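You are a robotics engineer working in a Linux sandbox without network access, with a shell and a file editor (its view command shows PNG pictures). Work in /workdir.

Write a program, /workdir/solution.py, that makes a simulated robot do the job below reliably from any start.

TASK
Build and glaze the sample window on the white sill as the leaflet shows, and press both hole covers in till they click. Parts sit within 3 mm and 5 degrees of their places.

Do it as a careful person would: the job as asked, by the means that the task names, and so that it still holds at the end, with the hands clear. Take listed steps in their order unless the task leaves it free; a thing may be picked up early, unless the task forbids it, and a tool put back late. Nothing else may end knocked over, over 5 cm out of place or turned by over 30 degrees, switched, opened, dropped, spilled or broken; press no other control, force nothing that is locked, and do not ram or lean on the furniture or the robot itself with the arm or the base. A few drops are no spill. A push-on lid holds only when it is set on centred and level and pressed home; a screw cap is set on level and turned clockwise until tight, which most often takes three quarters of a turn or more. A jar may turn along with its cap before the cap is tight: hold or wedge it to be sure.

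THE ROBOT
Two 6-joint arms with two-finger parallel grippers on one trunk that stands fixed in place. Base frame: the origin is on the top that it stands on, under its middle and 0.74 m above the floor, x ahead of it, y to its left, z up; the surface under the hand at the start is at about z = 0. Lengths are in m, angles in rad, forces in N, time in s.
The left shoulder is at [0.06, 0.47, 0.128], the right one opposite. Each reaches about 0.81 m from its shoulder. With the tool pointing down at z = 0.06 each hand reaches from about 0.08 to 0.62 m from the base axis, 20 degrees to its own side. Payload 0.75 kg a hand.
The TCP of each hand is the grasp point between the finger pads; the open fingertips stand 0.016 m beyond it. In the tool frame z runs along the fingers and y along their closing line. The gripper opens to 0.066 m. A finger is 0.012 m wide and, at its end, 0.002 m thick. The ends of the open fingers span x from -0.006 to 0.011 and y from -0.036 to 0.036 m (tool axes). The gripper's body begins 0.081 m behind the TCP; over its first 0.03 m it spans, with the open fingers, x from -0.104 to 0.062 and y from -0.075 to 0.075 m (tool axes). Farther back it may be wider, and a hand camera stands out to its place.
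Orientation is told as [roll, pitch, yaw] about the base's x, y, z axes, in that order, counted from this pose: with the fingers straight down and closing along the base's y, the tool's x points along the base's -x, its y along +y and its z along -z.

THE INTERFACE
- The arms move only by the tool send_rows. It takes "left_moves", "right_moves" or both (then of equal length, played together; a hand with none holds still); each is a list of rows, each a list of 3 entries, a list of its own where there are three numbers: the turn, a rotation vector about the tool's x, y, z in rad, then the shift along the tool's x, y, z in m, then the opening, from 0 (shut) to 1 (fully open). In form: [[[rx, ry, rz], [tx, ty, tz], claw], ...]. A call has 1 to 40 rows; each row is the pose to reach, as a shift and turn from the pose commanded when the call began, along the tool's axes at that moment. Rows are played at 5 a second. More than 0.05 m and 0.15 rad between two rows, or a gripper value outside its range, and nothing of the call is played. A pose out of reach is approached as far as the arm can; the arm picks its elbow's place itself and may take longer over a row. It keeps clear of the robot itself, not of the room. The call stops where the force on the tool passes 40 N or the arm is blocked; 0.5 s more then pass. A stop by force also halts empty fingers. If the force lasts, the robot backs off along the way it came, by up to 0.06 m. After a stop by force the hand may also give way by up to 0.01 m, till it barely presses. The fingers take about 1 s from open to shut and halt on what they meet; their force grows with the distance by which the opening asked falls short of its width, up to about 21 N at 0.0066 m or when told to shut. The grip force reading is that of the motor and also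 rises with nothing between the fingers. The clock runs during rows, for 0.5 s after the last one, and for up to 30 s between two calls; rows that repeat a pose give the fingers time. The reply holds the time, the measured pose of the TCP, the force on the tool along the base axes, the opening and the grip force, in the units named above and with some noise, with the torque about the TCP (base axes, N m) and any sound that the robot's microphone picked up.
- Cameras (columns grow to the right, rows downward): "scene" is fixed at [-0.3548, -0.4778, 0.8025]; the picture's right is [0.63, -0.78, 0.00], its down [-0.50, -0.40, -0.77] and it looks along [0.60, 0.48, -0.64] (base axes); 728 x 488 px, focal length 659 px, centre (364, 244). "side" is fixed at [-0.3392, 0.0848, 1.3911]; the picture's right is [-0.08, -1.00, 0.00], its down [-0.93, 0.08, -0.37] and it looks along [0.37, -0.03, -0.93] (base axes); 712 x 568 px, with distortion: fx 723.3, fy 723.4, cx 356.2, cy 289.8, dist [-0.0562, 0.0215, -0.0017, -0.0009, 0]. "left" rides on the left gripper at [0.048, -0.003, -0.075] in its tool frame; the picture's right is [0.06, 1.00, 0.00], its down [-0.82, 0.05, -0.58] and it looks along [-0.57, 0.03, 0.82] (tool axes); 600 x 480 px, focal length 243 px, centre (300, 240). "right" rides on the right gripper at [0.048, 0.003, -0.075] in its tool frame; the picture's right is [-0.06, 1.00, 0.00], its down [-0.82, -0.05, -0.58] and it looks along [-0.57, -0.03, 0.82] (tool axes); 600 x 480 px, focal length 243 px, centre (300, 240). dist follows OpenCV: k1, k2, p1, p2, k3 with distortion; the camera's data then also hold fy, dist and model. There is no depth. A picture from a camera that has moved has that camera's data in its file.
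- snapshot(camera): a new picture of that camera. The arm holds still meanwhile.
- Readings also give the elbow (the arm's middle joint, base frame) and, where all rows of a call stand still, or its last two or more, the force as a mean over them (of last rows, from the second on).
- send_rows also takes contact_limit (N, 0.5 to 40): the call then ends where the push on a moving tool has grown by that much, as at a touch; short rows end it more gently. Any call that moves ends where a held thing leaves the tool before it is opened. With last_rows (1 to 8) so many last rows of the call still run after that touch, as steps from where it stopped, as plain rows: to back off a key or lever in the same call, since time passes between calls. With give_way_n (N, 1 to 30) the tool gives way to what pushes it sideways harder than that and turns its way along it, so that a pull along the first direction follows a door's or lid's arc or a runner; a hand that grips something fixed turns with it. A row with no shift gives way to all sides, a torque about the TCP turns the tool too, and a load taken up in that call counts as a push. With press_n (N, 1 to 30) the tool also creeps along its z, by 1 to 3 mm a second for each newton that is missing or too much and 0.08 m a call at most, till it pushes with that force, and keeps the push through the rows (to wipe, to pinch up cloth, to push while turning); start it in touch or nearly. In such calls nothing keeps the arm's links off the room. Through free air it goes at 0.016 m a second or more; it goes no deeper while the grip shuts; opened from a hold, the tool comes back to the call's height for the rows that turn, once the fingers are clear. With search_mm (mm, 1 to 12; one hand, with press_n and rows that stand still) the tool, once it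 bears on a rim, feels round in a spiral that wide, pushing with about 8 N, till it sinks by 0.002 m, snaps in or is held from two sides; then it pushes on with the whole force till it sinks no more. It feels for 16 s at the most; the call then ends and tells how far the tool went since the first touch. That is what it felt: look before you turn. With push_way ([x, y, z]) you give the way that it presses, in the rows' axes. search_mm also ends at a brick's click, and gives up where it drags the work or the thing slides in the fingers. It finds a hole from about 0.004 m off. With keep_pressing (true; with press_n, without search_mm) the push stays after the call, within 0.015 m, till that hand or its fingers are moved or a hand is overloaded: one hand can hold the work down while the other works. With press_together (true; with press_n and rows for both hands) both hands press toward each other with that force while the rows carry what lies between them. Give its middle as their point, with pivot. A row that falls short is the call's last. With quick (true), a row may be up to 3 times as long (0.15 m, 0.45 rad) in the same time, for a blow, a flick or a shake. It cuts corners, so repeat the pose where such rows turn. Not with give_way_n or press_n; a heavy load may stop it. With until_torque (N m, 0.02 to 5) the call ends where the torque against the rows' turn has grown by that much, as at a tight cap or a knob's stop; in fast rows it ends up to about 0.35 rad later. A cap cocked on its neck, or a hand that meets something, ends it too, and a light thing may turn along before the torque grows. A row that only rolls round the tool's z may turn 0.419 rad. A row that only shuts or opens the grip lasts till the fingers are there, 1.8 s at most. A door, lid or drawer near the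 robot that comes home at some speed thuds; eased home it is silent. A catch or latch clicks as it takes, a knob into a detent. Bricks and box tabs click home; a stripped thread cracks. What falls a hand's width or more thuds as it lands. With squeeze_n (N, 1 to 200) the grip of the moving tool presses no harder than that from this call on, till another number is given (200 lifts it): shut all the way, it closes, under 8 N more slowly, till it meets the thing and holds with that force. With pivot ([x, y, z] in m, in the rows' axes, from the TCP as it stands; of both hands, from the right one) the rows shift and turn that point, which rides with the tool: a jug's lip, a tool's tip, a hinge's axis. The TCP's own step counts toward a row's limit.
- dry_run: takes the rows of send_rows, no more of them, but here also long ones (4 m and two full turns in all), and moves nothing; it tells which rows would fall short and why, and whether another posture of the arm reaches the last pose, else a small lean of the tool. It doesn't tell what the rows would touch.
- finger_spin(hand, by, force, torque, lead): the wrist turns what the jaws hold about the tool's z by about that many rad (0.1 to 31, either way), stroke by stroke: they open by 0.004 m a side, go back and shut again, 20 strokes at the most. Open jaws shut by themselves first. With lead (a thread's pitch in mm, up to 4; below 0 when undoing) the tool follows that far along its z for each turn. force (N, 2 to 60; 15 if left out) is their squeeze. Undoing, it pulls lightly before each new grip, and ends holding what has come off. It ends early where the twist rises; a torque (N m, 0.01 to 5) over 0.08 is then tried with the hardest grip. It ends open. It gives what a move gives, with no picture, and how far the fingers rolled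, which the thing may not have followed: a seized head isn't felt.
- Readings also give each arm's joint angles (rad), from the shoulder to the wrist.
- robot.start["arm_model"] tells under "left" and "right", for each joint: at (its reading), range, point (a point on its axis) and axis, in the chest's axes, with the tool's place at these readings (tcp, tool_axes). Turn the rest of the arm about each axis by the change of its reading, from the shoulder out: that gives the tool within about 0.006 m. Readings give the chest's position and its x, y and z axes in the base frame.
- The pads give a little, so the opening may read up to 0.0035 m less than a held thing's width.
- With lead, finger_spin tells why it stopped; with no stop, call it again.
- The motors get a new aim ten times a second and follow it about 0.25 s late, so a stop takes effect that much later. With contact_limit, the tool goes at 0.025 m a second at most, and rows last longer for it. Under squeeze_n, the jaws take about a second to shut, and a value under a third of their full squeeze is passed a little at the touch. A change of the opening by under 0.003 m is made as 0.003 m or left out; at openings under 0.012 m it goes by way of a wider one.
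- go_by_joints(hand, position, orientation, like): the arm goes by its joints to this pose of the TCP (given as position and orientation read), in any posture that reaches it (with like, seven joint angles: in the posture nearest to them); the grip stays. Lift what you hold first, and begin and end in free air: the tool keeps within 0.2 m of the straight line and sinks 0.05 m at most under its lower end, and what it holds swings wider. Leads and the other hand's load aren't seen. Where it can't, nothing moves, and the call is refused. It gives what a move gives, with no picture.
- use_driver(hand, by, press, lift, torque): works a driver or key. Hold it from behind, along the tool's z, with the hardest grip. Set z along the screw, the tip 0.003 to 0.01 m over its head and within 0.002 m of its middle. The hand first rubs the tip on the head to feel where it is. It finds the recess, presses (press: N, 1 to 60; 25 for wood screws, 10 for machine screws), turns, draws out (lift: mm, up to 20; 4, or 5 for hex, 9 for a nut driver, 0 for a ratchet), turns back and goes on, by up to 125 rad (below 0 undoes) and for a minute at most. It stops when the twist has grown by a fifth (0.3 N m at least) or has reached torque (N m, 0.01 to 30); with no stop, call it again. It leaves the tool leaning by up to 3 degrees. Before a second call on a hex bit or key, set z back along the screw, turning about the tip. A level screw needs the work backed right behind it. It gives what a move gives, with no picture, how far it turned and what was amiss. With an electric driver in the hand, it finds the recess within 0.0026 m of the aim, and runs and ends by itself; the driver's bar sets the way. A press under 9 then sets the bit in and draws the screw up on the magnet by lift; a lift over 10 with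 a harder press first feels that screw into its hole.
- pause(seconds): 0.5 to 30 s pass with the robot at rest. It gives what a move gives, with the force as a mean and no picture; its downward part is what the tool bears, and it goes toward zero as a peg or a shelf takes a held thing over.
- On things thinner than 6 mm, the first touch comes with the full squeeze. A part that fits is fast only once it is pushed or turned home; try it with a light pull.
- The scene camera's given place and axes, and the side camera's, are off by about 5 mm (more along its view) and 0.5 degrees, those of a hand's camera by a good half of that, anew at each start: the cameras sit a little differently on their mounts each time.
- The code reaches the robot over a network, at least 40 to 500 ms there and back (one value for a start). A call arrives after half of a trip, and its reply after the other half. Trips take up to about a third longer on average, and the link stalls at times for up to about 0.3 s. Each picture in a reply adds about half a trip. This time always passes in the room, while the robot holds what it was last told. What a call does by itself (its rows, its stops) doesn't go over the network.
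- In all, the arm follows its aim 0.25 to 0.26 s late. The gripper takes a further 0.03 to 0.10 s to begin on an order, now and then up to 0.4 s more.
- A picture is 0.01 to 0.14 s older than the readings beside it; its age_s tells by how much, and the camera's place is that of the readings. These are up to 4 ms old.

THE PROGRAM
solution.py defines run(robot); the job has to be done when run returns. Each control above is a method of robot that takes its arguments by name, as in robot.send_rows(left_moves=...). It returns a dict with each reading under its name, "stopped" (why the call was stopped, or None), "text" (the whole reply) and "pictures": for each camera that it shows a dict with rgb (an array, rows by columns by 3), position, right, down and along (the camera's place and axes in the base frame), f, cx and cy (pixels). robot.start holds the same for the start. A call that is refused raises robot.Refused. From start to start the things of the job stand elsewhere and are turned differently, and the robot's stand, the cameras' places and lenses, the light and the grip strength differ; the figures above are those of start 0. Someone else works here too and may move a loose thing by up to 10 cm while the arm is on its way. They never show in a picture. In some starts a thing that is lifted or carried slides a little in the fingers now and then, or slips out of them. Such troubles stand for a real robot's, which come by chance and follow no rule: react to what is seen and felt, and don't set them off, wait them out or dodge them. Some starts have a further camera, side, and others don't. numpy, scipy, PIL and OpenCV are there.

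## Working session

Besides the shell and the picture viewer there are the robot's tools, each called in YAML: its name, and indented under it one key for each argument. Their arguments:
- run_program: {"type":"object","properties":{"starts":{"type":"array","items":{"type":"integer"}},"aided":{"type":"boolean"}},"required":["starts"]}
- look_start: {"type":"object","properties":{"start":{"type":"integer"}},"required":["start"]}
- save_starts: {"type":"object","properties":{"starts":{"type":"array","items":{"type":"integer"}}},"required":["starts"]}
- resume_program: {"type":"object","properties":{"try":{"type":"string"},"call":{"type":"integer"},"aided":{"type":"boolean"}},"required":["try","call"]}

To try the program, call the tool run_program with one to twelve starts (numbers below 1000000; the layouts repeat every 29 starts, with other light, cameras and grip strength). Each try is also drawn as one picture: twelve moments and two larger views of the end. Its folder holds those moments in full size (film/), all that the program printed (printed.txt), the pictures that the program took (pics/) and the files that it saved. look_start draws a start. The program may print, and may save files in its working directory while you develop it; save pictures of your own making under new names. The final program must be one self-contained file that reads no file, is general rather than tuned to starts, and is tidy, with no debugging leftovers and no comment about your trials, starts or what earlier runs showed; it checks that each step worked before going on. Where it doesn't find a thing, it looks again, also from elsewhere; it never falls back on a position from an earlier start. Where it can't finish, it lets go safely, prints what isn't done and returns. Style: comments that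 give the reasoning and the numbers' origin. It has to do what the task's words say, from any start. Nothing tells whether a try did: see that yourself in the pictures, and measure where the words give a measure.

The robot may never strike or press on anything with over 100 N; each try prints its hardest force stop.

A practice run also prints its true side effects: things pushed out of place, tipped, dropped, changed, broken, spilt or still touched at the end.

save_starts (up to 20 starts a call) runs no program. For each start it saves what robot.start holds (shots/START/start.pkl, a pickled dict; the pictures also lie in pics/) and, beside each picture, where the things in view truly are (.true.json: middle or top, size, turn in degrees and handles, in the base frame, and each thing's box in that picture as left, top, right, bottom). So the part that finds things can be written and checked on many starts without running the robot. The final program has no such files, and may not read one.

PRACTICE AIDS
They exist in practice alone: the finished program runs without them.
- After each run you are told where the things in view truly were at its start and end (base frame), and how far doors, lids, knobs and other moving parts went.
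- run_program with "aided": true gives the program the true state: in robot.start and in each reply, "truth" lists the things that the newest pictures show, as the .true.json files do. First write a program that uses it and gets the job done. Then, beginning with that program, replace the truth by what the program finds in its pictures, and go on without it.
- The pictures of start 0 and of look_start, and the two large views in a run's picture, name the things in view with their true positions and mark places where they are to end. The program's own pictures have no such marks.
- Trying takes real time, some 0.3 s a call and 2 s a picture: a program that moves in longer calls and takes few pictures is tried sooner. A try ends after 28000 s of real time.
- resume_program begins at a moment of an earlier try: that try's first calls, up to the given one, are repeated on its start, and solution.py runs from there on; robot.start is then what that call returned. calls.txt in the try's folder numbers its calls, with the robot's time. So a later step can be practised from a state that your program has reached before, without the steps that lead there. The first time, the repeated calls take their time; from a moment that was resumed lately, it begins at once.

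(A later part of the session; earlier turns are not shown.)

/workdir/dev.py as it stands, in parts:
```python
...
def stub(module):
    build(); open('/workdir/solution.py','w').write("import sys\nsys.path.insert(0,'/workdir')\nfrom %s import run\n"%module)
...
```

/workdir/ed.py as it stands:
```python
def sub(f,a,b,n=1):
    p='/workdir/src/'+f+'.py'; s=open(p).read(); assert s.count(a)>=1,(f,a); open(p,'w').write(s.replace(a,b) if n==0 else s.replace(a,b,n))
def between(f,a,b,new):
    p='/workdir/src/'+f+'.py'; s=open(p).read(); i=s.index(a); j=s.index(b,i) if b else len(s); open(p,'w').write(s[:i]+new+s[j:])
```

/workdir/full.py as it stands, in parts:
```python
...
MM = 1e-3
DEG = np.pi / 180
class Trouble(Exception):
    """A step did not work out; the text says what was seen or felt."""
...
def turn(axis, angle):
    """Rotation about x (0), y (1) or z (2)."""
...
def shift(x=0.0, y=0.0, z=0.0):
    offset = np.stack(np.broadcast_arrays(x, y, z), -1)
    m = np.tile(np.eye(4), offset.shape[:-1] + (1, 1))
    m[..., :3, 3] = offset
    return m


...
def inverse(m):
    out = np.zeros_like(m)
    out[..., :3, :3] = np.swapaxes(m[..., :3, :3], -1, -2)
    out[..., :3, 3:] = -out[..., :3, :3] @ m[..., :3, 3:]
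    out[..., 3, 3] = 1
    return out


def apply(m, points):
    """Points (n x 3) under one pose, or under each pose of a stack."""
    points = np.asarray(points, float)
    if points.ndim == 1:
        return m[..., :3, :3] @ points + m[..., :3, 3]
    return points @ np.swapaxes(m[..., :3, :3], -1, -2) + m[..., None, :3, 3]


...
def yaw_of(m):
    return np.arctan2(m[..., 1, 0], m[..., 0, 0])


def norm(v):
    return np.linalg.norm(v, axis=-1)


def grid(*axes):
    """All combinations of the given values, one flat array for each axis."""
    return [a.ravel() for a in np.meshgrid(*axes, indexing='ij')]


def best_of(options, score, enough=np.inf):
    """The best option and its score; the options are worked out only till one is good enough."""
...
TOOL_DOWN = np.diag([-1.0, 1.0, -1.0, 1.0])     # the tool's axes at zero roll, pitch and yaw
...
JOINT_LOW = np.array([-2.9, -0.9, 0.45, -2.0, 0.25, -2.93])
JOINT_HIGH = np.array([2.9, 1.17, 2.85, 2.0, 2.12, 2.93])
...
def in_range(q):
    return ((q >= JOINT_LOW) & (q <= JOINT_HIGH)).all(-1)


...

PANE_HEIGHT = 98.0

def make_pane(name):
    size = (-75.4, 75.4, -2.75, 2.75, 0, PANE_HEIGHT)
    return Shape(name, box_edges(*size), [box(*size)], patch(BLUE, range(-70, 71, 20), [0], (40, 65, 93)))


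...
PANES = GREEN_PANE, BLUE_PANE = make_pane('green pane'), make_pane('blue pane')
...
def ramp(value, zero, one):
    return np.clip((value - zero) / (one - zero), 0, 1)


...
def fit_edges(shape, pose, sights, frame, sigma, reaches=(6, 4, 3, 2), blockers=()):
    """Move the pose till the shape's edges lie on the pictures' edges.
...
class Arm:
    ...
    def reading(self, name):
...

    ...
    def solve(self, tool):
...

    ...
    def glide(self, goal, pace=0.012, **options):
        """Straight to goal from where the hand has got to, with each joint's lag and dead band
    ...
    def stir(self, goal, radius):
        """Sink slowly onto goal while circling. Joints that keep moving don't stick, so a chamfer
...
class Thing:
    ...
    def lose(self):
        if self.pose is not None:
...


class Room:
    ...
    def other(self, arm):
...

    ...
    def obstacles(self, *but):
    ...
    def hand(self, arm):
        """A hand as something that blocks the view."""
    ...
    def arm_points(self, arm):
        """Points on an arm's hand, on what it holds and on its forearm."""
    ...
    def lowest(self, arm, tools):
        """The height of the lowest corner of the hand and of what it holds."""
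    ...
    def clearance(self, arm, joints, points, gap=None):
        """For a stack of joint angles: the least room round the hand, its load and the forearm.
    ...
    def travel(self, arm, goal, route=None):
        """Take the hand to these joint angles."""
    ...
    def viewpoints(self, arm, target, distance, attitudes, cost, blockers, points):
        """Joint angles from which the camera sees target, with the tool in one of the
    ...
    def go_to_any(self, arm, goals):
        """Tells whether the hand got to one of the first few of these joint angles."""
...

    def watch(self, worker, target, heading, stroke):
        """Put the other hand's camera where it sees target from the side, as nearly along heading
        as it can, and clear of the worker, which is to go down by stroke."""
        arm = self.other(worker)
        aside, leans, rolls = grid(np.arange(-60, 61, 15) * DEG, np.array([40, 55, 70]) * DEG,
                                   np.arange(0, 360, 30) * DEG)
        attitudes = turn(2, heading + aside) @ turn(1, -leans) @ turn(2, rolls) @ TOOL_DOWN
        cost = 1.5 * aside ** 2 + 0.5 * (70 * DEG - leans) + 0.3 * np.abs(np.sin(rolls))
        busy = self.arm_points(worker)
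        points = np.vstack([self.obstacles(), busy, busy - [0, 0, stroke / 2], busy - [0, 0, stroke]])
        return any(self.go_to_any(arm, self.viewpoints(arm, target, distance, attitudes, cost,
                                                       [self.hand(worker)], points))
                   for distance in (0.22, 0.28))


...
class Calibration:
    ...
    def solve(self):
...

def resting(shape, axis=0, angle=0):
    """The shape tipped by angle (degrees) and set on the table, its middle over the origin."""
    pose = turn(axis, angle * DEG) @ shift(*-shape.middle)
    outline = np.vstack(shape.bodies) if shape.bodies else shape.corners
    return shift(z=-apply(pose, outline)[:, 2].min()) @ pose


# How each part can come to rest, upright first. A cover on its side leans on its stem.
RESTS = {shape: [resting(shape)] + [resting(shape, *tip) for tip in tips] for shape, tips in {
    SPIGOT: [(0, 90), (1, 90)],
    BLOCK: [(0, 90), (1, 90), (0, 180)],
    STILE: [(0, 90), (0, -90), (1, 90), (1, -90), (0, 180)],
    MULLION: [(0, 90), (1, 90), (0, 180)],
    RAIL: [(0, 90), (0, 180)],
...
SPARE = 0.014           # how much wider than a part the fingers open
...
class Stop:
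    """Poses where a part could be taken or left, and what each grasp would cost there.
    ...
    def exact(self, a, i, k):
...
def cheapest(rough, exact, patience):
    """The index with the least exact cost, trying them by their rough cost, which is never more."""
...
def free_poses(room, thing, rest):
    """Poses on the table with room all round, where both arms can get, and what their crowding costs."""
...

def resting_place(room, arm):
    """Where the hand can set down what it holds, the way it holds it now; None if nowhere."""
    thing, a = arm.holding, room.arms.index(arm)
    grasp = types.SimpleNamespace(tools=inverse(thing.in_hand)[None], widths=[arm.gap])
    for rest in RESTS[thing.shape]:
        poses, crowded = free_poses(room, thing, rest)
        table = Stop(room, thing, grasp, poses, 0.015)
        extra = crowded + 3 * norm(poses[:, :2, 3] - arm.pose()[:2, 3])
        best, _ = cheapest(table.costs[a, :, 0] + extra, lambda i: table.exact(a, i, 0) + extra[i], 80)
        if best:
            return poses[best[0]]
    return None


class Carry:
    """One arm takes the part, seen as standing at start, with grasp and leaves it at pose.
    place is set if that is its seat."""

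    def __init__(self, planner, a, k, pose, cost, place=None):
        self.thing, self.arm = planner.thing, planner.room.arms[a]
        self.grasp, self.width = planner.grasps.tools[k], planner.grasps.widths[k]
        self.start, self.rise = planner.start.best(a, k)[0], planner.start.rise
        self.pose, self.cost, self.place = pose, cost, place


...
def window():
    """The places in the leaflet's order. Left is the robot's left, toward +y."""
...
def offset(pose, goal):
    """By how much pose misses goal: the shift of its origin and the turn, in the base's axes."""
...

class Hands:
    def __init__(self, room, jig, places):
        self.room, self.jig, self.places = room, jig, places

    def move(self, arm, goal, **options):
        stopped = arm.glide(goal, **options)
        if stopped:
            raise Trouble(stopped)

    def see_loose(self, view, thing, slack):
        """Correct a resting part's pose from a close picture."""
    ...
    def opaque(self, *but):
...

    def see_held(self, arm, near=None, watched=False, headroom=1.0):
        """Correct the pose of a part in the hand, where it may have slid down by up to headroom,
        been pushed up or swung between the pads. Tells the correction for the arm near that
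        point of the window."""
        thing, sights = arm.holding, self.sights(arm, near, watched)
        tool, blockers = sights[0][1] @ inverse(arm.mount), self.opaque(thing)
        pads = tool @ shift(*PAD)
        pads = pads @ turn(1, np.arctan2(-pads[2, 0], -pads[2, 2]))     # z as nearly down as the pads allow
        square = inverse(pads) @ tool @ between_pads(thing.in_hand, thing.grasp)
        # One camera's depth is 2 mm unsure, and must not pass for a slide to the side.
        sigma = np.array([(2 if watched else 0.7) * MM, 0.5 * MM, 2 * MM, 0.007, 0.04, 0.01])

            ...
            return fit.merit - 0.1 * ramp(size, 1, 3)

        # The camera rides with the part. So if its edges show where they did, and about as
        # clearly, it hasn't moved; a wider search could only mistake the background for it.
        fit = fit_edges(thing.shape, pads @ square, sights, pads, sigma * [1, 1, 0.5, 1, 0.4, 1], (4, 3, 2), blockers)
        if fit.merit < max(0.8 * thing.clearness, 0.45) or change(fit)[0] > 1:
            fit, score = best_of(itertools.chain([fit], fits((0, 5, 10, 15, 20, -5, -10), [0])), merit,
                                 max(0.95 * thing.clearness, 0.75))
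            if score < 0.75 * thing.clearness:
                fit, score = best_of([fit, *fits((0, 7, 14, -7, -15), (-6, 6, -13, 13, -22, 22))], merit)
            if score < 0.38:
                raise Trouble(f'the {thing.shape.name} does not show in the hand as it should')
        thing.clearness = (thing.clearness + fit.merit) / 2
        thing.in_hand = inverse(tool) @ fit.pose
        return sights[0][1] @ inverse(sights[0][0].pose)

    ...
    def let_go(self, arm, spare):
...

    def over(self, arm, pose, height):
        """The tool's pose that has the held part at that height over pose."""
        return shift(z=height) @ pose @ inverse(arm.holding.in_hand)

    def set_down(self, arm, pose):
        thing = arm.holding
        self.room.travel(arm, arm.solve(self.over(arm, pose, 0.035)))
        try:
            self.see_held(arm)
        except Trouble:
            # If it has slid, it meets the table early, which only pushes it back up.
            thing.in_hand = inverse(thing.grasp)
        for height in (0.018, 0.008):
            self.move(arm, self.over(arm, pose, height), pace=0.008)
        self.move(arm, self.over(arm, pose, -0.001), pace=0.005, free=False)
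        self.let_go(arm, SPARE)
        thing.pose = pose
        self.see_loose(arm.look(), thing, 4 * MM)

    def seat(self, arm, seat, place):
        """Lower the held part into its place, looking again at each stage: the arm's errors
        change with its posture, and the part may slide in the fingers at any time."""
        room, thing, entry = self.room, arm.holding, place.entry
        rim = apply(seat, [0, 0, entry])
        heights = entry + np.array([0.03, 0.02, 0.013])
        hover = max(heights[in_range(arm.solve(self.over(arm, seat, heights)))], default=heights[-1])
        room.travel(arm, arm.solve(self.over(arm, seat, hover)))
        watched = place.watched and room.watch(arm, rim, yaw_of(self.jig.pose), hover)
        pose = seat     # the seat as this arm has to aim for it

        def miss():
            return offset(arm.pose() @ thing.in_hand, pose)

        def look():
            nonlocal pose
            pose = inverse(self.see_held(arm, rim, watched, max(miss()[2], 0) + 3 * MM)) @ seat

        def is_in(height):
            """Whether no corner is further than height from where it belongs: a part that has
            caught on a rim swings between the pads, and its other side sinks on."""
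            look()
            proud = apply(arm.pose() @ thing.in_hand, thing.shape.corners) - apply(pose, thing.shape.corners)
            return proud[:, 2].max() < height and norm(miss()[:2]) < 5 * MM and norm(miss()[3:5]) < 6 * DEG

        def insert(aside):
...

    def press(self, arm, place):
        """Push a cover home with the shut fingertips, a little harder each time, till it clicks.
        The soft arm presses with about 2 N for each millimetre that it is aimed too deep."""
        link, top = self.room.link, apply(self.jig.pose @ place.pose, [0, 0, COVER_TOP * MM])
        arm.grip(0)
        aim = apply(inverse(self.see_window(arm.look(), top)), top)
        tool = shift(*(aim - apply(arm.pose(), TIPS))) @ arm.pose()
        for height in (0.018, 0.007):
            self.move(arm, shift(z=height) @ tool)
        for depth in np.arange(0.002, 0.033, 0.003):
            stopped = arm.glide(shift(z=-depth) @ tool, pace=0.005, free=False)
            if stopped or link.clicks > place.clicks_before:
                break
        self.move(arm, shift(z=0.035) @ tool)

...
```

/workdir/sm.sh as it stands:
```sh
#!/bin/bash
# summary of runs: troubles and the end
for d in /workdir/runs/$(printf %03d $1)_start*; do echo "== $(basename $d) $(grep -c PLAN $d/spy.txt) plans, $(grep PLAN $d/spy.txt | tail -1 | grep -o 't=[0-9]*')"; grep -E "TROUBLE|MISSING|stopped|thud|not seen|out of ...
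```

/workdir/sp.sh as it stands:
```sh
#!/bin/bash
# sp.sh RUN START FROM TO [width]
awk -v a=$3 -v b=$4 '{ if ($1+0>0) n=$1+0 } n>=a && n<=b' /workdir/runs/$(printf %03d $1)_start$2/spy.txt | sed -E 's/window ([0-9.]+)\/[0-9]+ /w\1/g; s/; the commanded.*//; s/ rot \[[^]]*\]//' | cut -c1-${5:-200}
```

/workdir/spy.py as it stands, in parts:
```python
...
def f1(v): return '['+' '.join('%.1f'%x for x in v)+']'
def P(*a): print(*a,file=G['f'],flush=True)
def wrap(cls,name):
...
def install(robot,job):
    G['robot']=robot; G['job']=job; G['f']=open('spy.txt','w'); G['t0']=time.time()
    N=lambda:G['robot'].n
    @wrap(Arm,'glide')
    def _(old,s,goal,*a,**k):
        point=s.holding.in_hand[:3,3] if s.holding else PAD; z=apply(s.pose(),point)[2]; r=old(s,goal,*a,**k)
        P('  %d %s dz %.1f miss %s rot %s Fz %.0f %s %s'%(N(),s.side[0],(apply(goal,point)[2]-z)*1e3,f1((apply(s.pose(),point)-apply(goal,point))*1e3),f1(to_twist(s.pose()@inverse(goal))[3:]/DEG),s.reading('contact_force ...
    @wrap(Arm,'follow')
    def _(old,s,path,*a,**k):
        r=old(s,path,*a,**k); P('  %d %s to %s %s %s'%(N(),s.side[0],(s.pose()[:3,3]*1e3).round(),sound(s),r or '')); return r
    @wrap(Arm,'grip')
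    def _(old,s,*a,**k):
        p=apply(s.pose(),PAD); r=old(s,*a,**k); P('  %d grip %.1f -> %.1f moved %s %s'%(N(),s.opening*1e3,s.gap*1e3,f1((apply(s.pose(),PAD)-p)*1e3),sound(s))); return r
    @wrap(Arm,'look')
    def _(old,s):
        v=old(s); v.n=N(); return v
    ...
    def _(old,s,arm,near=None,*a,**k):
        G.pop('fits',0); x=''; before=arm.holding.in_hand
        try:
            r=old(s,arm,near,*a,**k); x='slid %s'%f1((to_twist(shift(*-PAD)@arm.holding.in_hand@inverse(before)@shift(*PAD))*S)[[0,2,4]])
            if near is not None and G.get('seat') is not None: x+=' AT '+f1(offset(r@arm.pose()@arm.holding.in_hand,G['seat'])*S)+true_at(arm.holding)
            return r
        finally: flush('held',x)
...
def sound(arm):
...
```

```bash
cd /workdir; python - <<'E'
from ed import *
# watcher
between('50_room','    def watch(self, worker','',
'''    def watch(self, worker, target, part, tools):
        """Put the other hand's camera where it sees target from a long part's side, as squarely
        as it can, and clear of the worker, whose tool is to take these poses."""
        arm = self.other(worker)
        aside, side, leans, rolls = grid(np.arange(-60, 61, 15) * DEG, np.array([-90, 90]) * DEG,
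                                         np.array([40, 55, 70]) * DEG, np.arange(0, 360, 30) * DEG)
        attitudes = turn(2, yaw_of(part) + side + aside) @ turn(1, -leans) @ turn(2, rolls) @ TOOL_DOWN
        cost = 1.5 * aside ** 2 + 0.5 * (70 * DEG - leans) + 0.3 * np.abs(np.sin(rolls))
        busy = self.arm_points(worker)
        points = np.vstack([self.obstacles(), busy, *apply(tools @ inverse(worker.pose()), busy)])
        return any(self.go_to_any(arm, self.viewpoints(arm, target, distance, attitudes, cost,
                                                       [self.hand(worker)], points))
                   for distance in (0.22, 0.28))
''')
sub('20_shapes','PANE_HEIGHT = 98.0','PANE_HALF, PANE_HEIGHT = 75.4, 98.0')
sub('20_shapes','size = (-75.4, 75.4,','size = (-PANE_HALF, PANE_HALF,')
sub('90_hands','''watched=False, headroom=1.0):
        """Correct the pose of a part in the hand, where it may have slid down by up to headroom,
        been pushed up or swung between the pads. Tells the correction for the arm near that
        point of the window."""''','''watched=False, headroom=1.0, guided=False):
        """Correct the pose of a part in the hand, where it may have slid down by up to headroom,
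        been pushed up or, unless it is guided, swung between the pads. Tells the correction for
        the arm near that point of the window."""''')
sub('90_hands','if score < 0.75 * thing.clearness:','if score < 0.75 * thing.clearness and not guided:')
between('90_hands','    def over(self, arm','    def press(self, arm',
'''    def set_down(self, arm, pose):
        thing, heights = arm.holding, np.array([0.035, 0.018, 0.008, -0.001])
        tools = shift(z=heights) @ pose @ inverse(thing.in_hand)
        self.room.travel(arm, arm.solve(tools[0]))
        watched = thing.shape in PANES and self.room.watch(arm, apply(pose, thing.shape.middle), pose, tools)
        try:
            self.see_held(arm, watched=watched)
        except Trouble:
            # If it has slid, it meets the table early, which only pushes it back up.
            thing.in_hand = inverse(thing.grasp)
        for height in heights[1:]:
            stopped = arm.glide(shift(z=height) @ pose @ inverse(thing.in_hand), pace=0.007, free=height > 0)
            if stopped and self.room.lowest(arm, arm.pose()) > 0.015:
                raise Trouble(stopped)
            if stopped:
                break
        self.let_go(arm, SPARE)
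        thing.pose = shift(z=-apply(pose, thing.shape.corners)[:, 2].min()) @ pose
        self.see_loose(arm.look(), thing, 4 * MM)

    def seat(self, arm, seat, place):
        thing, insertion = arm.holding, Insertion(self, arm, seat, place)
        # The pads centre the part along their closing line. Across that the picture may be off by
        # more than the chamfers take up (2 mm), so further tries aim to either side.
        along = arm.pose()[:3, 1] * [1, 1, 0]
        for across, on in ((0, 0), (0, 0), (1.5, 0), (-1.5, 0), (0, 1.3), (0, -1.3), (3, 0), (-3, 0)):
            if insertion.attempt((across * np.cross(along, Z) + on * along) * MM):
                self.let_go(arm, place.spare)
                return self.check_seated(arm, thing, seat, place, insertion.watched)
            insertion.draw_back()
        raise Trouble(f'the {place.name} does not go in')

    def check_seated(self, arm, thing, seat, place, watched):
        sights = self.sights(arm, apply(seat, [0, 0, place.entry]), watched)
        frame = shift(*apply(seat, thing.shape.middle))
        fits = (fit_edges(thing.shape, shift(z=up * MM) @ seat, sights, frame,
                          [0.5 * MM, 0.5 * MM, 2 * MM, 0.01, 0.01, 0.01], (6, 4, 3, 2), self.opaque(thing))
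                for up in (0, 4, 8))
        # It was felt to be down, so a higher pose has to fit clearly better.
        fit = best_of(fits, lambda some: some.merit - 0.08 * ramp(offset(some.pose, seat)[2], 2 * MM, 4 * MM), 0.7)[0]
        miss = offset(fit.pose, seat)
        if fit.merit < 0.4:
            thing.lose()
            raise Trouble(f'the {place.name} does not show in its place')
        thing.pose = fit.pose
        # Nothing can lie below its seat, so that much of a miss is the camera's.
        if norm(np.r_[miss[:2], max(miss[2], 0)]) > 2.7 * MM or norm(miss[3:5]) > 4 * DEG:
            raise Trouble(f'the {place.name} does not sit right')
        thing.pose, thing.fixed, place.thing = seat, True, thing

''')
sub('90_hands','''class Hands:
''','''def leaning(end, along, height, tilt):
    """A pane's pose over its seat, with the lower corner at that end (1 or -1) moved along
    toward its groove and up by height, and the other corner raised by tilt."""
    corner = shift(end * PANE_HALF * MM)
    return corner @ shift(end * along, 0, height) @ turn(1, end * tilt) @ inverse(corner)


class Insertion:
    """Lowers a held part into its place, looking again at each stage: the arm's errors change
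    with its posture, and the part may slide in the fingers at any time."""

    def __init__(self, hands, arm, seat, place):
        self.hands, self.arm, self.seat, self.place = hands, arm, seat, place
        self.thing, self.entry = arm.holding, place.entry
        self.rim = apply(seat, [0, 0, self.entry])
        self.aim = seat     # the seat as this arm has to aim for it
        heights = self.entry + np.array([0.03, 0.02, 0.013])
        self.hover = max(heights[in_range(arm.solve(self.tool(shift(z=heights))))], default=heights[-1])
        hands.room.travel(arm, arm.solve(self.tool(shift(z=self.hover))))
        poses = [shift(z=self.hover / 2), np.eye(4)] + (self.hook()[:1] if self.thing.shape in PANES else [])
        self.watched = place.watched and hands.room.watch(arm, self.rim, seat, self.tool(np.array(poses)))
        self.look()

    def tool(self, pose):
        """The tool's pose that has the part at this pose over its seat."""
        return self.aim @ pose @ inverse(self.thing.in_hand)

    def miss(self):
        return offset(self.arm.pose() @ self.thing.in_hand, self.aim)

    def look(self, guided=False):
        headroom = max(self.miss()[2], 0) + 3 * MM
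        self.aim = inverse(self.hands.see_held(self.arm, self.rim, self.watched, headroom, guided)) @ self.seat

    def is_in(self, height, guided=False):
        """Whether no corner is further than height from where it belongs: a part that has
        caught on a rim swings between the pads, and its other side sinks on."""
        self.look(guided)
        corners, miss = self.thing.shape.corners, self.miss()
        proud = apply(self.arm.pose() @ self.thing.in_hand, corners) - apply(self.aim, corners)
        return proud[:, 2].max() < height and norm(miss[:2]) < 5 * MM and norm(miss[3:5]) < 6 * DEG

    def hook(self):
        """A pane has 1.8 mm of play along its length and no chamfer to guide it. So one corner goes
        in first, 4 mm short of its groove's bottom, and moves up to that before the other follows.
        It leans the way that keeps the joints further from their stops."""
        def ease(poses):
            joints = self.arm.solve(self.tool(np.array(poses)))
            return np.nan_to_num(np.minimum(joints - JOINT_LOW, JOINT_HIGH - joints), nan=-1).min()

        steps = ((-2.3, 5, 6), (-2.3, -8, 6), (1.5, -8, 6), (1.5, -13, 0))
        return max(([leaning(end, along * MM, self.entry + up * MM, tilt * DEG) for along, up, tilt in steps]
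                    for end in (-1, 1)), key=ease)

    def attempt(self, aside):
        """Tells whether the part went all the way down, aimed that far aside."""
        arm, room, entry = self.arm, self.hands.room, self.entry

        def move(pose, **options):
            self.hands.move(arm, shift(*aside) @ self.tool(pose), **options)

        if not room.clearance(arm, arm.solve(self.tool(np.eye(4)))[None], room.obstacles(), arm.gap)[0] > -3 * MM:
            raise Trouble(f'the {self.place.name} has shifted too far in the fingers')
        move(shift(z=entry + 0.013))
        self.look()
        depth = min(entry, 0.008)       # well past the chamfers, which are 2 to 5 mm high
        if self.thing.shape in PANES:
            for n, pose in enumerate(self.hook()):
                move(pose, pace=0.004, free=n == 0)
        else:
            move(shift(z=entry + 0.003))
            stopped = arm.stir(shift(*aside) @ self.tool(shift(z=entry - depth - 0.5 * MM)), 0.8 * MM)
            if stopped:
                raise Trouble(stopped)
        if not self.is_in(entry - 0.45 * depth):
            return False
        guided = entry > 0.02
        if guided:
            move(shift(z=0.016), pace=0.008, free=False)
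            self.look(guided)
        move(shift(z=-0.002), pace=0.005, free=False)
        if self.is_in(2 * MM, guided):
            return True
        # Pushed with 10 N and this near, it is past every rim; a clear pane's height shows no better.
        move(shift(z=-0.005), pace=0.005, free=False)
        return self.is_in(min(9 * MM, 0.55 * entry), guided)

    def draw_back(self):
        rise = min(self.entry + 0.02, self.hover) - self.miss()[2]
        self.hands.move(self.arm, shift(z=rise) @ self.arm.pose())
        self.look()


class Hands:
''')
between('80_plan','def resting_place','class Carry',
'''def resting_place(room, arm):
    """Where the hand can set down what it holds, the way it holds it now; None if nowhere.
    Fingers that reach below the part have to let it go a little above the table."""
    thing, a = arm.holding, room.arms.index(arm)
    grasp = types.SimpleNamespace(tools=inverse(thing.in_hand)[None], widths=[arm.gap])
    for rest, lift in itertools.product(RESTS[thing.shape], (0, 0.004, 0.009)):
        poses, crowded = free_poses(room, thing, shift(z=lift) @ rest)
        table = Stop(room, thing, grasp, poses, 0.015)
        extra = crowded + 3 * norm(poses[:, :2, 3] - arm.pose()[:2, 3])
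        best, _ = cheapest(table.costs[a, :, 0] + extra, lambda i: table.exact(a, i, 0) + extra[i], 80)
        if best:
            return poses[best[0]]
    return None


''')
E
sed -i 's/^            if near is not None and G.get/            if near is not None and G.get/' spy.py
python - <<'E'
s=open('/workdir/spy.py').read()
s=s.replace("""    @wrap(Arm,'follow')""","""    @wrap(Arm,'stir')
    def _(old,s,goal,*a,**k):
        point=s.holding.in_hand[:3,3]; r=old(s,goal,*a,**k)
        P('  %d %s stir miss %s Fz %.0f %s %s'%(N(),s.side[0],f1((apply(s.pose(),point)-apply(goal,point))*1e3),s.reading('contact_force')[2],sound(s),r or '')); return r
    @wrap(Insertion,'draw_back')
    def _(old,s): P(N(),'RETRY',s.place.name,f1(s.miss()*S)); return old(s)
    @wrap(Arm,'follow')""")
open('/workdir/spy.py','w').write(s)
E
echo null > from.json; python -c "import dev; dev.stub('y1')"; python -c "import spy"; sed -i 's/TROUBLE|MISSING/TROUBLE|RETRY|MISSING/' sm.sh
```

```text
(no output)
```

```bash
cd /workdir; python - <<'E'
from ed import *
between('65_find','def resting(shape','# How each part','''def grounded(shape, pose):
    """The pose raised or lowered till the shape stands on the table."""
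    outline = np.vstack(shape.bodies) if shape.bodies else shape.corners
    return shift(z=-apply(pose, outline)[:, 2].min()) @ pose


def resting(shape, axis=0, angle=0):
    """The shape tipped by angle (degrees) and set on the table, its middle over the origin."""
    return grounded(shape, turn(axis, angle * DEG) @ shift(*-shape.middle))


''')
sub('90_hands','shift(z=-apply(pose, thing.shape.corners)[:, 2].min()) @ pose','grounded(thing.shape, pose)')
E
python -c "import dev; dev.stub('y1')"; python -c "import spy"
```

```text
(no output)
```

run_program:
  starts: [5,16,17,18]
  aided: true

```text
start 5: the program ran to its end; ended at 822 s after 523 calls; force stops 0; side effects: none; picture: runs/030_start5/film.png
truly, at the start (base frame, m): frame spigot middle [0.28, -0.116, 0.023], turned -44.0 degrees; white window stile middle [0.301, -0.341, 0.052], turned -5.0 degrees; frame spigot middle [0.125, -0.221, 0.023], turned -159.0 degrees; white window mullion middle [0.125, -0.321, 0.052], turned -80.0 degrees; frame spigot middle [0.425, -0.079, 0.023], turned -130.0 degrees; white window stile middle [0.429, -0.366, 0.052], turned 23.0 degrees; blue setting block middle [0.055, 0.283, 0.009], turned 139.0 degrees; blue setting block middle [0.549, 0.275, 0.009], turned -95.0 degrees; blue setting block middle [0.429, 0.108, 0.009], turned -31.0 degrees; blue setting block middle [0.268, -0.012, 0.009], turned -41.0 degrees; green tinted pane middle [0.371, 0.315, 0.055], turned -90.0 degrees; blue tinted pane middle [0.431, 0.315, 0.055], turned -90.0 degrees; white head rail middle [0.197, 0.046, 0.019], turned -87.0 degrees; black hole cover middle [0.539, -0.327, 0.008], turned -151.0 degrees; black hole cover middle [0.361,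 -0.334, 0.008], turned -104.0 degrees; leaflet middle [0.617, -0.012, 0.133], turned -91.0 degrees
truly, at the end (base frame, m): frame spigot middle [0.341, -0.03, 0.043], turned 90.0 degrees; white window stile middle [0.342, 0.143, 0.092], turned -90.0 degrees; frame spigot middle [0.341, -0.208, 0.043], turned 90.0 degrees; white window mullion middle [0.341, -0.031, 0.092], turned 90.0 degrees; frame spigot middle [0.341, 0.148, 0.043], turned 90.0 degrees; white window stile middle [0.342, -0.205, 0.092], turned 90.0 degrees; blue setting block middle [0.342, 0.096, 0.044], turned -90.0 degrees; blue setting block middle [0.341, 0.022, 0.044], turned -90.0 degrees; blue setting block middle [0.341, -0.082, 0.044], turned 90.0 degrees; blue setting block middle [0.341, -0.156, 0.044], turned -90.0 degrees; green tinted pane middle [0.342, 0.059, 0.092], turned -90.0 degrees; blue tinted pane middle [0.341, -0.12, 0.092], turned 90.0 degrees; white head rail middle [0.342, -0.031, 0.148], turned -90.0 degrees; black hole cover middle [0.341, 0.147, 0.167], turned -79.0 degrees; black hole cover middle [0.342, -0.209, 0.167], turned 52.0 degrees; tongued end channel middle [0.251, 0.806, 0.043], turned -86.0 degrees
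The window is built and both covers have clicked.

start 16: the program ran to its end; ended at 986 s after 551 calls; force stops 0; side effects: none; picture: runs/030_start16/film.png
truly, at the start (base frame, m): frame spigot middle [0.449, -0.168, 0.023], turned 21.0 degrees; white window stile middle [0.316, -0.31, 0.052], turned -97.0 degrees; frame spigot middle [0.263, -0.032, 0.023], turned 28.0 degrees; white window mullion middle [0.523, -0.197, 0.052], turned 9.0 degrees; frame spigot middle [0.43, -0.097, 0.023], turned 95.0 degrees; white window stile middle [0.464, -0.29, 0.052], turned -139.0 degrees; blue setting block middle [0.266, 0.178, 0.009], turned -84.0 degrees; blue setting block middle [0.181, 0.37, 0.009], turned -135.0 degrees; blue setting block middle [0.208, 0.556, 0.009], turned -1.0 degrees; blue setting block middle [0.319, 0.517, 0.009], turned 178.0 degrees; green tinted pane middle [0.371, 0.415, 0.055], turned -90.0 degrees; blue tinted pane middle [0.431, 0.415, 0.055], turned -90.0 degrees; white head rail middle [0.181, 0.067, 0.019], turned 97.0 degrees; black hole cover middle [0.374, -0.273, 0.008], turned 103.0 degrees; black hole cover middle [0.325, -0.262, 0.008], turned -142.0 degrees; leaflet middle [0.586, 0.076, 0.133], turned -93.0 degrees
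truly, at the end (base frame, m): frame spigot middle [0.341, -0.108, 0.043], turned -90.0 degrees; white window stile middle [0.341, -0.104, 0.092], turned 91.0 degrees; frame spigot middle [0.341, 0.248, 0.043], turned 90.0 degrees; white window mullion middle [0.341, 0.07, 0.092], turned 90.0 degrees; frame spigot middle [0.341, 0.07, 0.043], turned 89.0 degrees; white window stile middle [0.341, 0.244, 0.092], turned -90.0 degrees; blue setting block middle [0.341, -0.056, 0.044], turned -90.0 degrees; blue setting block middle [0.341, 0.018, 0.044], turned 90.0 degrees; blue setting block middle [0.341, 0.196, 0.044], turned -90.0 degrees; blue setting block middle [0.342, 0.121, 0.044], turned -90.0 degrees; green tinted pane middle [0.342, 0.161, 0.092], turned -90.0 degrees; blue tinted pane middle [0.341, -0.018, 0.092], turned 90.0 degrees; white head rail middle [0.341, 0.07, 0.148], turned -90.0 degrees; black hole cover middle [0.341, -0.108, 0.167], turned 155.0 degrees; black hole cover middle [0.341, 0.248, 0.167], turned -101.0 degrees
right hole cover: the hole cover is not where it was
The window is built and both covers have clicked.

start 17: the program ran to its end; ended at 975 s after 575 calls; force stops 0; side effects: none; picture: runs/030_start17/film.png
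truly, at the start (base frame, m): frame spigot middle [0.39, -0.245, 0.023], turned -98.0 degrees; white window stile middle [0.022, -0.176, 0.052], turned -13.0 degrees; frame spigot middle [0.311, -0.179, 0.023], turned 70.0 degrees; white window mullion middle [-0.006, -0.319, 0.052], turned 115.0 degrees; frame spigot middle [0.379, -0.204, 0.023], turned 2.0 degrees; white window stile middle [0.352, -0.354, 0.052], turned 97.0 degrees; blue setting block middle [0.441, 0.355, 0.009], turned -137.0 degrees; blue setting block middle [0.542, 0.328, 0.009], turned -86.0 degrees; blue setting block middle [0.273, 0.332, 0.009], turned 152.0 degrees; blue setting block middle [0.271, 0.45, 0.009], turned 7.0 degrees; green tinted pane middle [0.321, 0.415, 0.055], turned -90.0 degrees; blue tinted pane middle [0.381, 0.415, 0.055], turned -90.0 degrees; white head rail middle [0.145, 0.17, 0.019], turned -76.0 degrees; black hole cover middle [0.143, -0.093, 0.008], turned -84.0 degrees; black hole cover middle [0.533, -0.302, 0.008], turned -19.0 degrees; leaflet middle [0.533, 0.064, 0.133], turned -101.0 degrees
truly, at the end (base frame, m): frame spigot middle [0.291, -0.108, 0.043], turned -90.0 degrees; white window stile middle [0.291, 0.244, 0.092], turned -90.0 degrees; frame spigot middle [0.291, 0.248, 0.043], turned 90.0 degrees; white window mullion middle [0.291, 0.071, 0.092], turned -90.0 degrees; frame spigot middle [0.291, 0.07, 0.043], turned -90.0 degrees; white window stile middle [0.292, -0.103, 0.092], turned 90.0 degrees; blue setting block middle [0.291, 0.122, 0.044], turned -90.0 degrees; blue setting block middle [0.291, -0.057, 0.044], turned -90.0 degrees; blue setting block middle [0.291, 0.017, 0.044], turned 90.0 degrees; blue setting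 block middle [0.292, 0.195, 0.044], turned 90.0 degrees; green tinted pane middle [0.292, 0.159, 0.092], turned 90.0 degrees; blue tinted pane middle [0.292, -0.019, 0.092], turned -90.0 degrees; white head rail middle [0.292, 0.071, 0.148], turned -90.0 degrees; black hole cover middle [0.291, 0.249, 0.167], turned -38.0 degrees; black hole cover middle [0.292, -0.107, 0.167], turned 99.0 degrees
The window is built and both covers have clicked.

start 18: the program ran to its end; ended at 935 s after 628 calls; force stops 0; side effects: none; picture: runs/030_start18/film.png
truly, at the start (base frame, m): frame spigot middle [0.276, -0.305, 0.023], turned 53.0 degrees; white window stile middle [0.187, -0.108, 0.052], turned -131.0 degrees; frame spigot middle [0.052, -0.338, 0.023], turned 164.0 degrees; white window mullion middle [0.363, -0.37, 0.052], turned -31.0 degrees; frame spigot middle [0.094, -0.299, 0.023], turned -109.0 degrees; white window stile middle [0.384, -0.099, 0.052], turned 69.0 degrees; blue setting block middle [0.078, 0.299, 0.009], turned 180.0 degrees; blue setting block middle [0.523, 0.312, 0.009], turned -50.0 degrees; blue setting block middle [0.456, 0.315, 0.009], turned -63.0 degrees; blue setting block middle [0.388, 0.223, 0.009], turned 5.0 degrees; green tinted pane middle [0.321, 0.415, 0.055], turned -90.0 degrees; blue tinted pane middle [0.381, 0.415, 0.055], turned -90.0 degrees; white head rail middle [0.138, 0.122, 0.019], turned -89.0 degrees; black hole cover middle [0.371, -0.212, 0.008], turned 114.0 degrees; black hole cover middle [-0.015, -0.131, 0.008], turned 98.0 degrees; leaflet middle [0.565, 0.041, 0.133], turned -89.0 degrees
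truly, at the end (base frame, m): frame spigot middle [0.291, 0.07, 0.043], turned 89.0 degrees; white window stile middle [0.291, -0.104, 0.092], turned 90.0 degrees; frame spigot middle [0.291, -0.108, 0.043], turned 90.0 degrees; white window mullion middle [0.291, 0.07, 0.092], turned -91.0 degrees; frame spigot middle [0.291, 0.248, 0.043], turned 90.0 degrees; white window stile middle [0.291, 0.244, 0.092], turned -90.0 degrees; blue setting block middle [0.291, 0.018, 0.044], turned 90.0 degrees; blue setting block middle [0.291, 0.122, 0.044], turned 90.0 degrees; blue setting block middle [0.292, 0.196, 0.044], turned -90.0 degrees; blue setting block middle [0.291, -0.056, 0.044], turned -90.0 degrees; green tinted pane middle [0.292, 0.159, 0.092], turned -90.0 degrees; blue tinted pane middle [0.291, -0.021, 0.092], turned -90.0 degrees; white head rail middle [0.291, 0.07, 0.148], turned -90.0 degrees; black hole cover middle [0.291, -0.108, 0.167], turned -168.0 degrees; black hole cover middle [0.292, 0.248, 0.167], turned -142.0 degrees
setting block 2: the setting block 2 does not go in
The window is built and both covers have clicked.
```

```bash
cd /workdir; ./sm.sh 30 150 14; for s in 5 17; do grep -A22 "PLAN green pane" runs/030_start$s/spy.txt | tail -n +9 | sed -E 's/window ([0-9.]+)\/[0-9]+ \[[^]]*\]/w\1/g; s/ rot \[[^]]*\]//' | cut -c1-170; done
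```

```text
== 030_start16 18 plans, t=725
509 TROUBLE the hole cover is not where it was
== 030_start17 19 plans, t=722
== 030_start18 19 plans, t=737
203 RETRY setting block 2 [0.7 -0.3 3.8 -0.2 0.2 0.3]
210 RETRY setting block 2 [0.4 0.0 3.7 -0.3 -0.4 0.2]
217 RETRY setting block 2 [0.7 -0.9 4.2 -0.4 -0.3 -0.2]
224 RETRY setting block 2 [-0.5 -0.0 3.6 -0.2 -0.1 0.3]
231 RETRY setting block 2 [0.3 0.5 4.0 -0.1 -0.1 0.3]
238 RETRY setting block 2 [0.7 -3.1 5.7 -0.8 -0.5 -0.2]
245 RETRY setting block 2 [2.8 -1.7 5.1 -0.5 -0.6 0.5]
252 RETRY setting block 2 [-3.6 -0.3 5.4 -0.6 0.1 0.4]
254 TROUBLE the setting block 2 does not go in
== 030_start5 17 plans, t=617
  347 grip 0.0 -> 5.5 moved [-0.4 0.2 -0.5] 
  348 l dz 35.0 miss [-1.3 2.1 -3.0] Fz -9  
  349 l to [342.  67. 247.]  
  350 r to [215.  60. 228.]  
  352 held w0.90 w0.80 green  0.88/279 [-2.0 0.1 0.7 -0.1 0.2 -0.3] slid [-2.1 0.4 0.2] AT [-0.6 3.6 134.7 0.0 -0.7 0.6] TRUE [ -1   3 134] t1
  353 l dz -20.4 miss [1.2 -0.8 0.5] Fz 2  
  355 held w0.91 w0.79 green  0.85/277 [0.5 0.2 0.2 -0.3 -0.2 -0.3] slid [0.4 0.3 -0.2] AT [1.1 -0.9 114.9 -0.2 -0.1 -0.0] TRUE [  1  -1 114] t1
  356 l dz -0.7 miss [1.1 0.3 -0.3] Fz 4  
  357 l dz -12.7 miss [-0.5 0.1 -0.8] Fz 3  
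  358 l dz 0.8 miss [-1.3 -1.2 -1.3] Fz 3  
  359 l dz -11.6 miss [-0.8 -0.8 0.4] Fz -8  
  361 held w0.87 w0.79 green  0.88/303 [-0.4 0.2 -0.2 -0.1 0.1 0.1] slid [-0.3 -0.2 0.1] AT [-0.7 0.8 88.4 -0.3 -0.4 -0.2] TRUE [-1  1 88] t1
  362 l dz -72.4 miss [-0.2 -0.1 1.1] Fz 2  
  364 held w0.74 w0.80 green  0.72/242 [-0.1 0.2 -0.1 -0.1 0.2 0.1] slid [-0.1 -0.1 0.2] AT [-0.3 -0.2 16.7 -0.4 0.0 -0.2] TRUE [-1  0 16] t0
  365 l dz -18.7 miss [0.9 -0.5 2.5] Fz 9  
  416 grip 0.0 -> 5.6 moved [0.1 -1.4 -0.0] 
  417 l dz 35.0 miss [-0.9 -0.4 -2.5] Fz -8  
  418 l to [287. 166. 247.]  
  419 r to [188. 104. 240.]  
  421 held w0.91 w0.82 green  0.81/394 [2.4 0.3 5.7 -0.6 -0.7 -0.0] slid [2.4 0.7 -0.7] AT [-0.7 -0.7 133.0 0.8 -0.3 -0.0] TRUE [  2   0 129] t1
  422 l dz -18.7 miss [-0.3 -0.4 -0.5] Fz 2  
  424 held w0.88 w0.83 green  0.75/383 [-0.4 0.2 -0.6 -0.6 0.2 -0.1] slid [-0.4 -0.6 0.2] AT [-0.7 -0.4 114.4 -0.2 0.3 0.2] TRUE [  3   1 110] t0
  425 l dz -0.2 miss [1.3 0.6 0.1] Fz 2  
  426 l dz -13.1 miss [-1.1 -0.2 -2.0] Fz 2  
  427 l dz 2.0 miss [0.8 -0.9 1.8] Fz 0  
  428 l dz -14.7 miss [-0.4 -0.8 0.7] Fz -6  
  430 held w0.89 w0.81 green  0.79/383 [0.0 -0.3 -0.5 0.1 -0.3 -0.0] slid [0.0 -0.5 -0.3] AT [0.8 1.6 89.6 -0.3 -0.9 -0.1] TRUE [ 2  3 85] t0
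  431 l dz -73.6 miss [-0.3 -0.3 -0.0] Fz 1  
  433 held w0.76 w0.83 green  0.79/280 [-0.0 0.3 -3.3 -0.7 -0.9 -0.2] slid [-0.1 1.7 -0.9] AT [-1.6 1.1 12.0 0.3 1.2 0.2] TRUE [ 1  1 10] t1
  434 l dz -14.0 miss [0.2 -0.8 2.8] Fz 12  
```

```bash
cd /workdir; grep -A0 "PLAN setting" runs/030_start18/spy.txt; ./sp.sh 30 18 186 232 190 | head -60
```

```text
164 PLAN setting block 1 left from [463. 313.  11.] tilt -8/-8 w 26 pad [0.0 -5.5 13.0] cost 1.5 direct (1s, t=189)
--
187 PLAN setting block 2 left from [529. 310.  10.] tilt 15/15 w 26 pad [0.0 -5.5 13.0] cost 2.0 direct (1s, t=216)
--
263 PLAN setting block 2 left from [481. 328.  10.] tilt 8/8 w 26 pad [0.0 5.5 13.0] cost 0.8 direct (1s, t=330)
--
308 PLAN setting block 3 left from [ 85. 300.  11.] tilt 8/8 w 26 pad [0.0 -5.5 13.0] cost 1.7 direct (3s, t=360)
--
330 PLAN setting block 4 left from [394. 222.   9.] tilt 15/15 w 26 pad [0.0 -5.5 13.0] cost 1.0 direct (0s, t=389)
  186 l dz 44.8 miss [-0.6 1.3 -0.9] Fz -7  
  187 seated w0.79[-0.0 -0.8 0.2] settin 0.86/98 [0.2 0.0 0.6 0.1 -0.4 -0.2] 
  truth [0.291, 0.196, 0.044] yaw -90.0 tilt 0 [0.035, 0.053]
187 PLAN setting block 2 left from [529. 310.  10.] tilt 15/15 w 26 pad [0.0 -5.5 13.0] cost 2.0 direct (1s, t=216)
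  188 l to [548. 325.  66.]  
  189 _loose settin 0.90/113 [0.7 -1.5 0.3 -0.0 0.0 -0.1] 
  190 l dz -19.6 miss [-0.1 -0.5 1.0] Fz 3  
  191 l dz -14.5 miss [-1.7 0.0 -9.5] Fz 5  
  192 l dz -0.1 miss [-1.7 -0.0 -5.7] Fz -4  
  193 _loose settin 0.85/151 [-0.1 -0.3 0.0 0.1 -0.2 -0.0] 
  195 grip 0.0 -> 25.2 moved [-0.3 -0.1 -0.1] 
  196 l dz 15.0 miss [-1.8 0.2 -2.8] Fz -7  
  197 l to [309. 121.  95.]  
  198 held w0.82[0.2 -0.8 0.3] settin 0.81/110 [-0.2 -0.0 1.2 -0.0 -0.4 0.1] slid [-0.5 1.1 -0.4] AT [3.8 0.1 42.4 -0.6 -1.6 -0.0] TRUE [ 4  0 42] t1
  199 l dz -24.4 miss [1.2 -0.0 -0.3] Fz 4  
  200 held w0.81[-0.6 -1.0 -0.4] settin 0.83/111 [-0.1 -0.0 -0.0 0.0 -0.2 -0.1] slid [-0.1 -0.1 -0.2] AT [2.0 0.3 18.4 -0.2 -0.3 0.5] TRUE [ 1 -1 17] t1
  201 l dz -10.4 miss [0.9 -0.2 0.3] Fz 4  
  202 l stir miss [1.3 -0.0 5.0] Fz 4  
  203 held w0.77[-0.1 -0.7 0.5] settin 0.83/111 [0.1 -0.0 -0.2 0.0 0.2 -0.1] slid [0.1 -0.2 0.2] AT [0.7 -0.3 3.8 -0.2 0.2 0.3] TRUE [ 0 -1  3] t1
203 RETRY setting block 2 [0.7 -0.3 3.8 -0.2 0.2 0.3]
  204 l dz 21.2 miss [-0.2 0.8 -0.6] Fz -7  
  205 held w0.80[0.1 -0.7 1.0] settin 0.82/110 [-0.1 -0.0 0.1 0.0 -0.2 -0.2] slid [-0.1 0.1 -0.2] AT [0.5 0.5 23.7 0.3 0.3 0.4] TRUE [ 1  0 25] t1
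  206 l dz -5.7 miss [0.2 -0.8 0.7] Fz 4  
  207 held w0.82[-0.2 -0.6 -0.4] settin 0.82/110 [0.1 -0.0 -0.1 0.0 0.5 -0.1] slid [0.1 -0.1 0.5] AT [0.4 -0.8 20.3 -0.3 0.3 0.1] TRUE [ 0 -1 19] t0
  208 l dz -12.3 miss [0.2 0.0 -0.0] Fz 4  
  209 l stir miss [0.6 -0.1 4.9] Fz 5  
  210 held w0.80[-0.1 -0.7 0.3] settin 0.82/104 [0.0 -0.0 -0.1 0.0 -0.0 -0.1] slid [0.0 -0.1 -0.0] AT [0.5 0.1 3.7 -0.3 -0.4 0.2] TRUE [1 0 3] t1
210 RETRY setting block 2 [0.4 0.0 3.7 -0.3 -0.4 0.2]
  211 l dz 21.3 miss [-0.3 1.3 -1.2] Fz -7  
  212 held w0.83[-0.1 -0.6 0.2] settin 0.80/109 [0.0 -0.0 0.2 -0.0 0.4 0.0] slid [-0.0 0.2 0.4] AT [0.2 1.3 23.8 -0.1 -0.2 0.2] TRUE [ 0  1 23] t1
  213 l dz -5.8 miss [-0.4 -0.5 0.5] Fz 0  
  214 held w0.83[0.0 -1.0 -0.1] settin 0.83/111 [0.0 -0.0 -0.2 0.0 0.2 -0.1] slid [0.1 -0.2 0.2] AT [0.9 -0.0 19.0 -0.1 0.3 0.3] TRUE [ 1 -1 18] t0
  215 l dz -11.0 miss [0.8 0.1 0.8] Fz 5  
  216 l stir miss [-1.0 -0.6 5.6] Fz 3  
  217 held w0.80[-0.1 -0.7 0.7] settin 0.81/109 [-0.0 -0.0 0.1 -0.0 -0.4 -0.1] slid [-0.1 0.1 -0.4] AT [0.7 -0.9 4.2 -0.4 -0.3 -0.2] TRUE [ 1 -1  4] t1
217 RETRY setting block 2 [0.7 -0.9 4.2 -0.4 -0.3 -0.2]
  218 l dz 20.8 miss [-0.4 0.2 -0.6] Fz -6  
  219 held w0.83[-0.2 -0.7 0.6] settin 0.79/106 [0.0 -0.0 0.2 -0.0 0.2 -0.0] slid [-0.0 0.2 0.2] AT [0.5 -0.6 24.3 -0.5 -0.1 -0.4] TRUE [ 0 -1 24] t1
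  220 l dz -6.3 miss [1.0 0.5 0.5] Fz 4  
  221 held w0.84[-0.3 -0.6 -0.2] settin 0.79/106 [-0.0 0.0 0.2 0.0 -0.2 -0.1] slid [-0.1 0.2 -0.2] AT [-0.3 0.4 19.1 -0.1 -0.2 0.1] TRUE [-1  0 18] t0
  222 l dz -11.1 miss [-0.8 -0.1 -1.0] Fz 4  
  223 l stir miss [1.1 -0.1 4.4] Fz 4  
  224 held w0.82[-0.2 -0.6 0.5] settin 0.82/98 [0.0 -0.0 -0.5 0.0 0.0 -0.1] slid [0.2 -0.5 0.0] AT [-0.5 -0.0 3.6 -0.2 -0.1 0.3] TRUE [ 0 -1  3] t0
224 RETRY setting block 2 [-0.5 -0.0 3.6 -0.2 -0.1 0.3]
  225 l dz 21.4 miss [-0.0 0.1 0.5] Fz -6  
  226 held w0.83[-0.3 -0.6 0.8] settin 0.82/111 [-0.1 -0.0 0.3 0.0 -0.3 0.1] slid [-0.2 0.2 -0.3] AT [-0.2 0.0 24.9 -0.3 -0.3 0.1] TRUE [-1  0 25] t1
  227 l dz -6.9 miss [-0.3 -0.8 1.5] Fz 4  
  228 held w0.84[0.1 -0.7 -0.3] settin 0.79/105 [-0.0 -0.0 0.1 0.0 0.1 -0.0] slid [-0.0 0.1 0.1] AT [-0.6 0.7 20.5 -0.0 -0.1 0.2] TRUE [-1  0 19] t0
  229 l dz -12.5 miss [-0.2 -1.0 -0.0] Fz 5  
  230 l stir miss [0.2 -0.8 4.7] Fz 5  
  231 held w0.80[-0.0 -0.7 0.4] settin 0.82/111 [0.1 -0.0 -0.4 0.0 0.0 0.0] slid [0.2 -0.4 0.0] AT [0.3 0.6 4.0 -0.1 -0.1 0.3] TRUE [0 0 3] t0
231 RETRY setting block 2 [0.3 0.5 4.0 -0.1 -0.1 0.3]
  232 l dz 21.0 miss [-0.4 1.2 -1.0] Fz -7  
```

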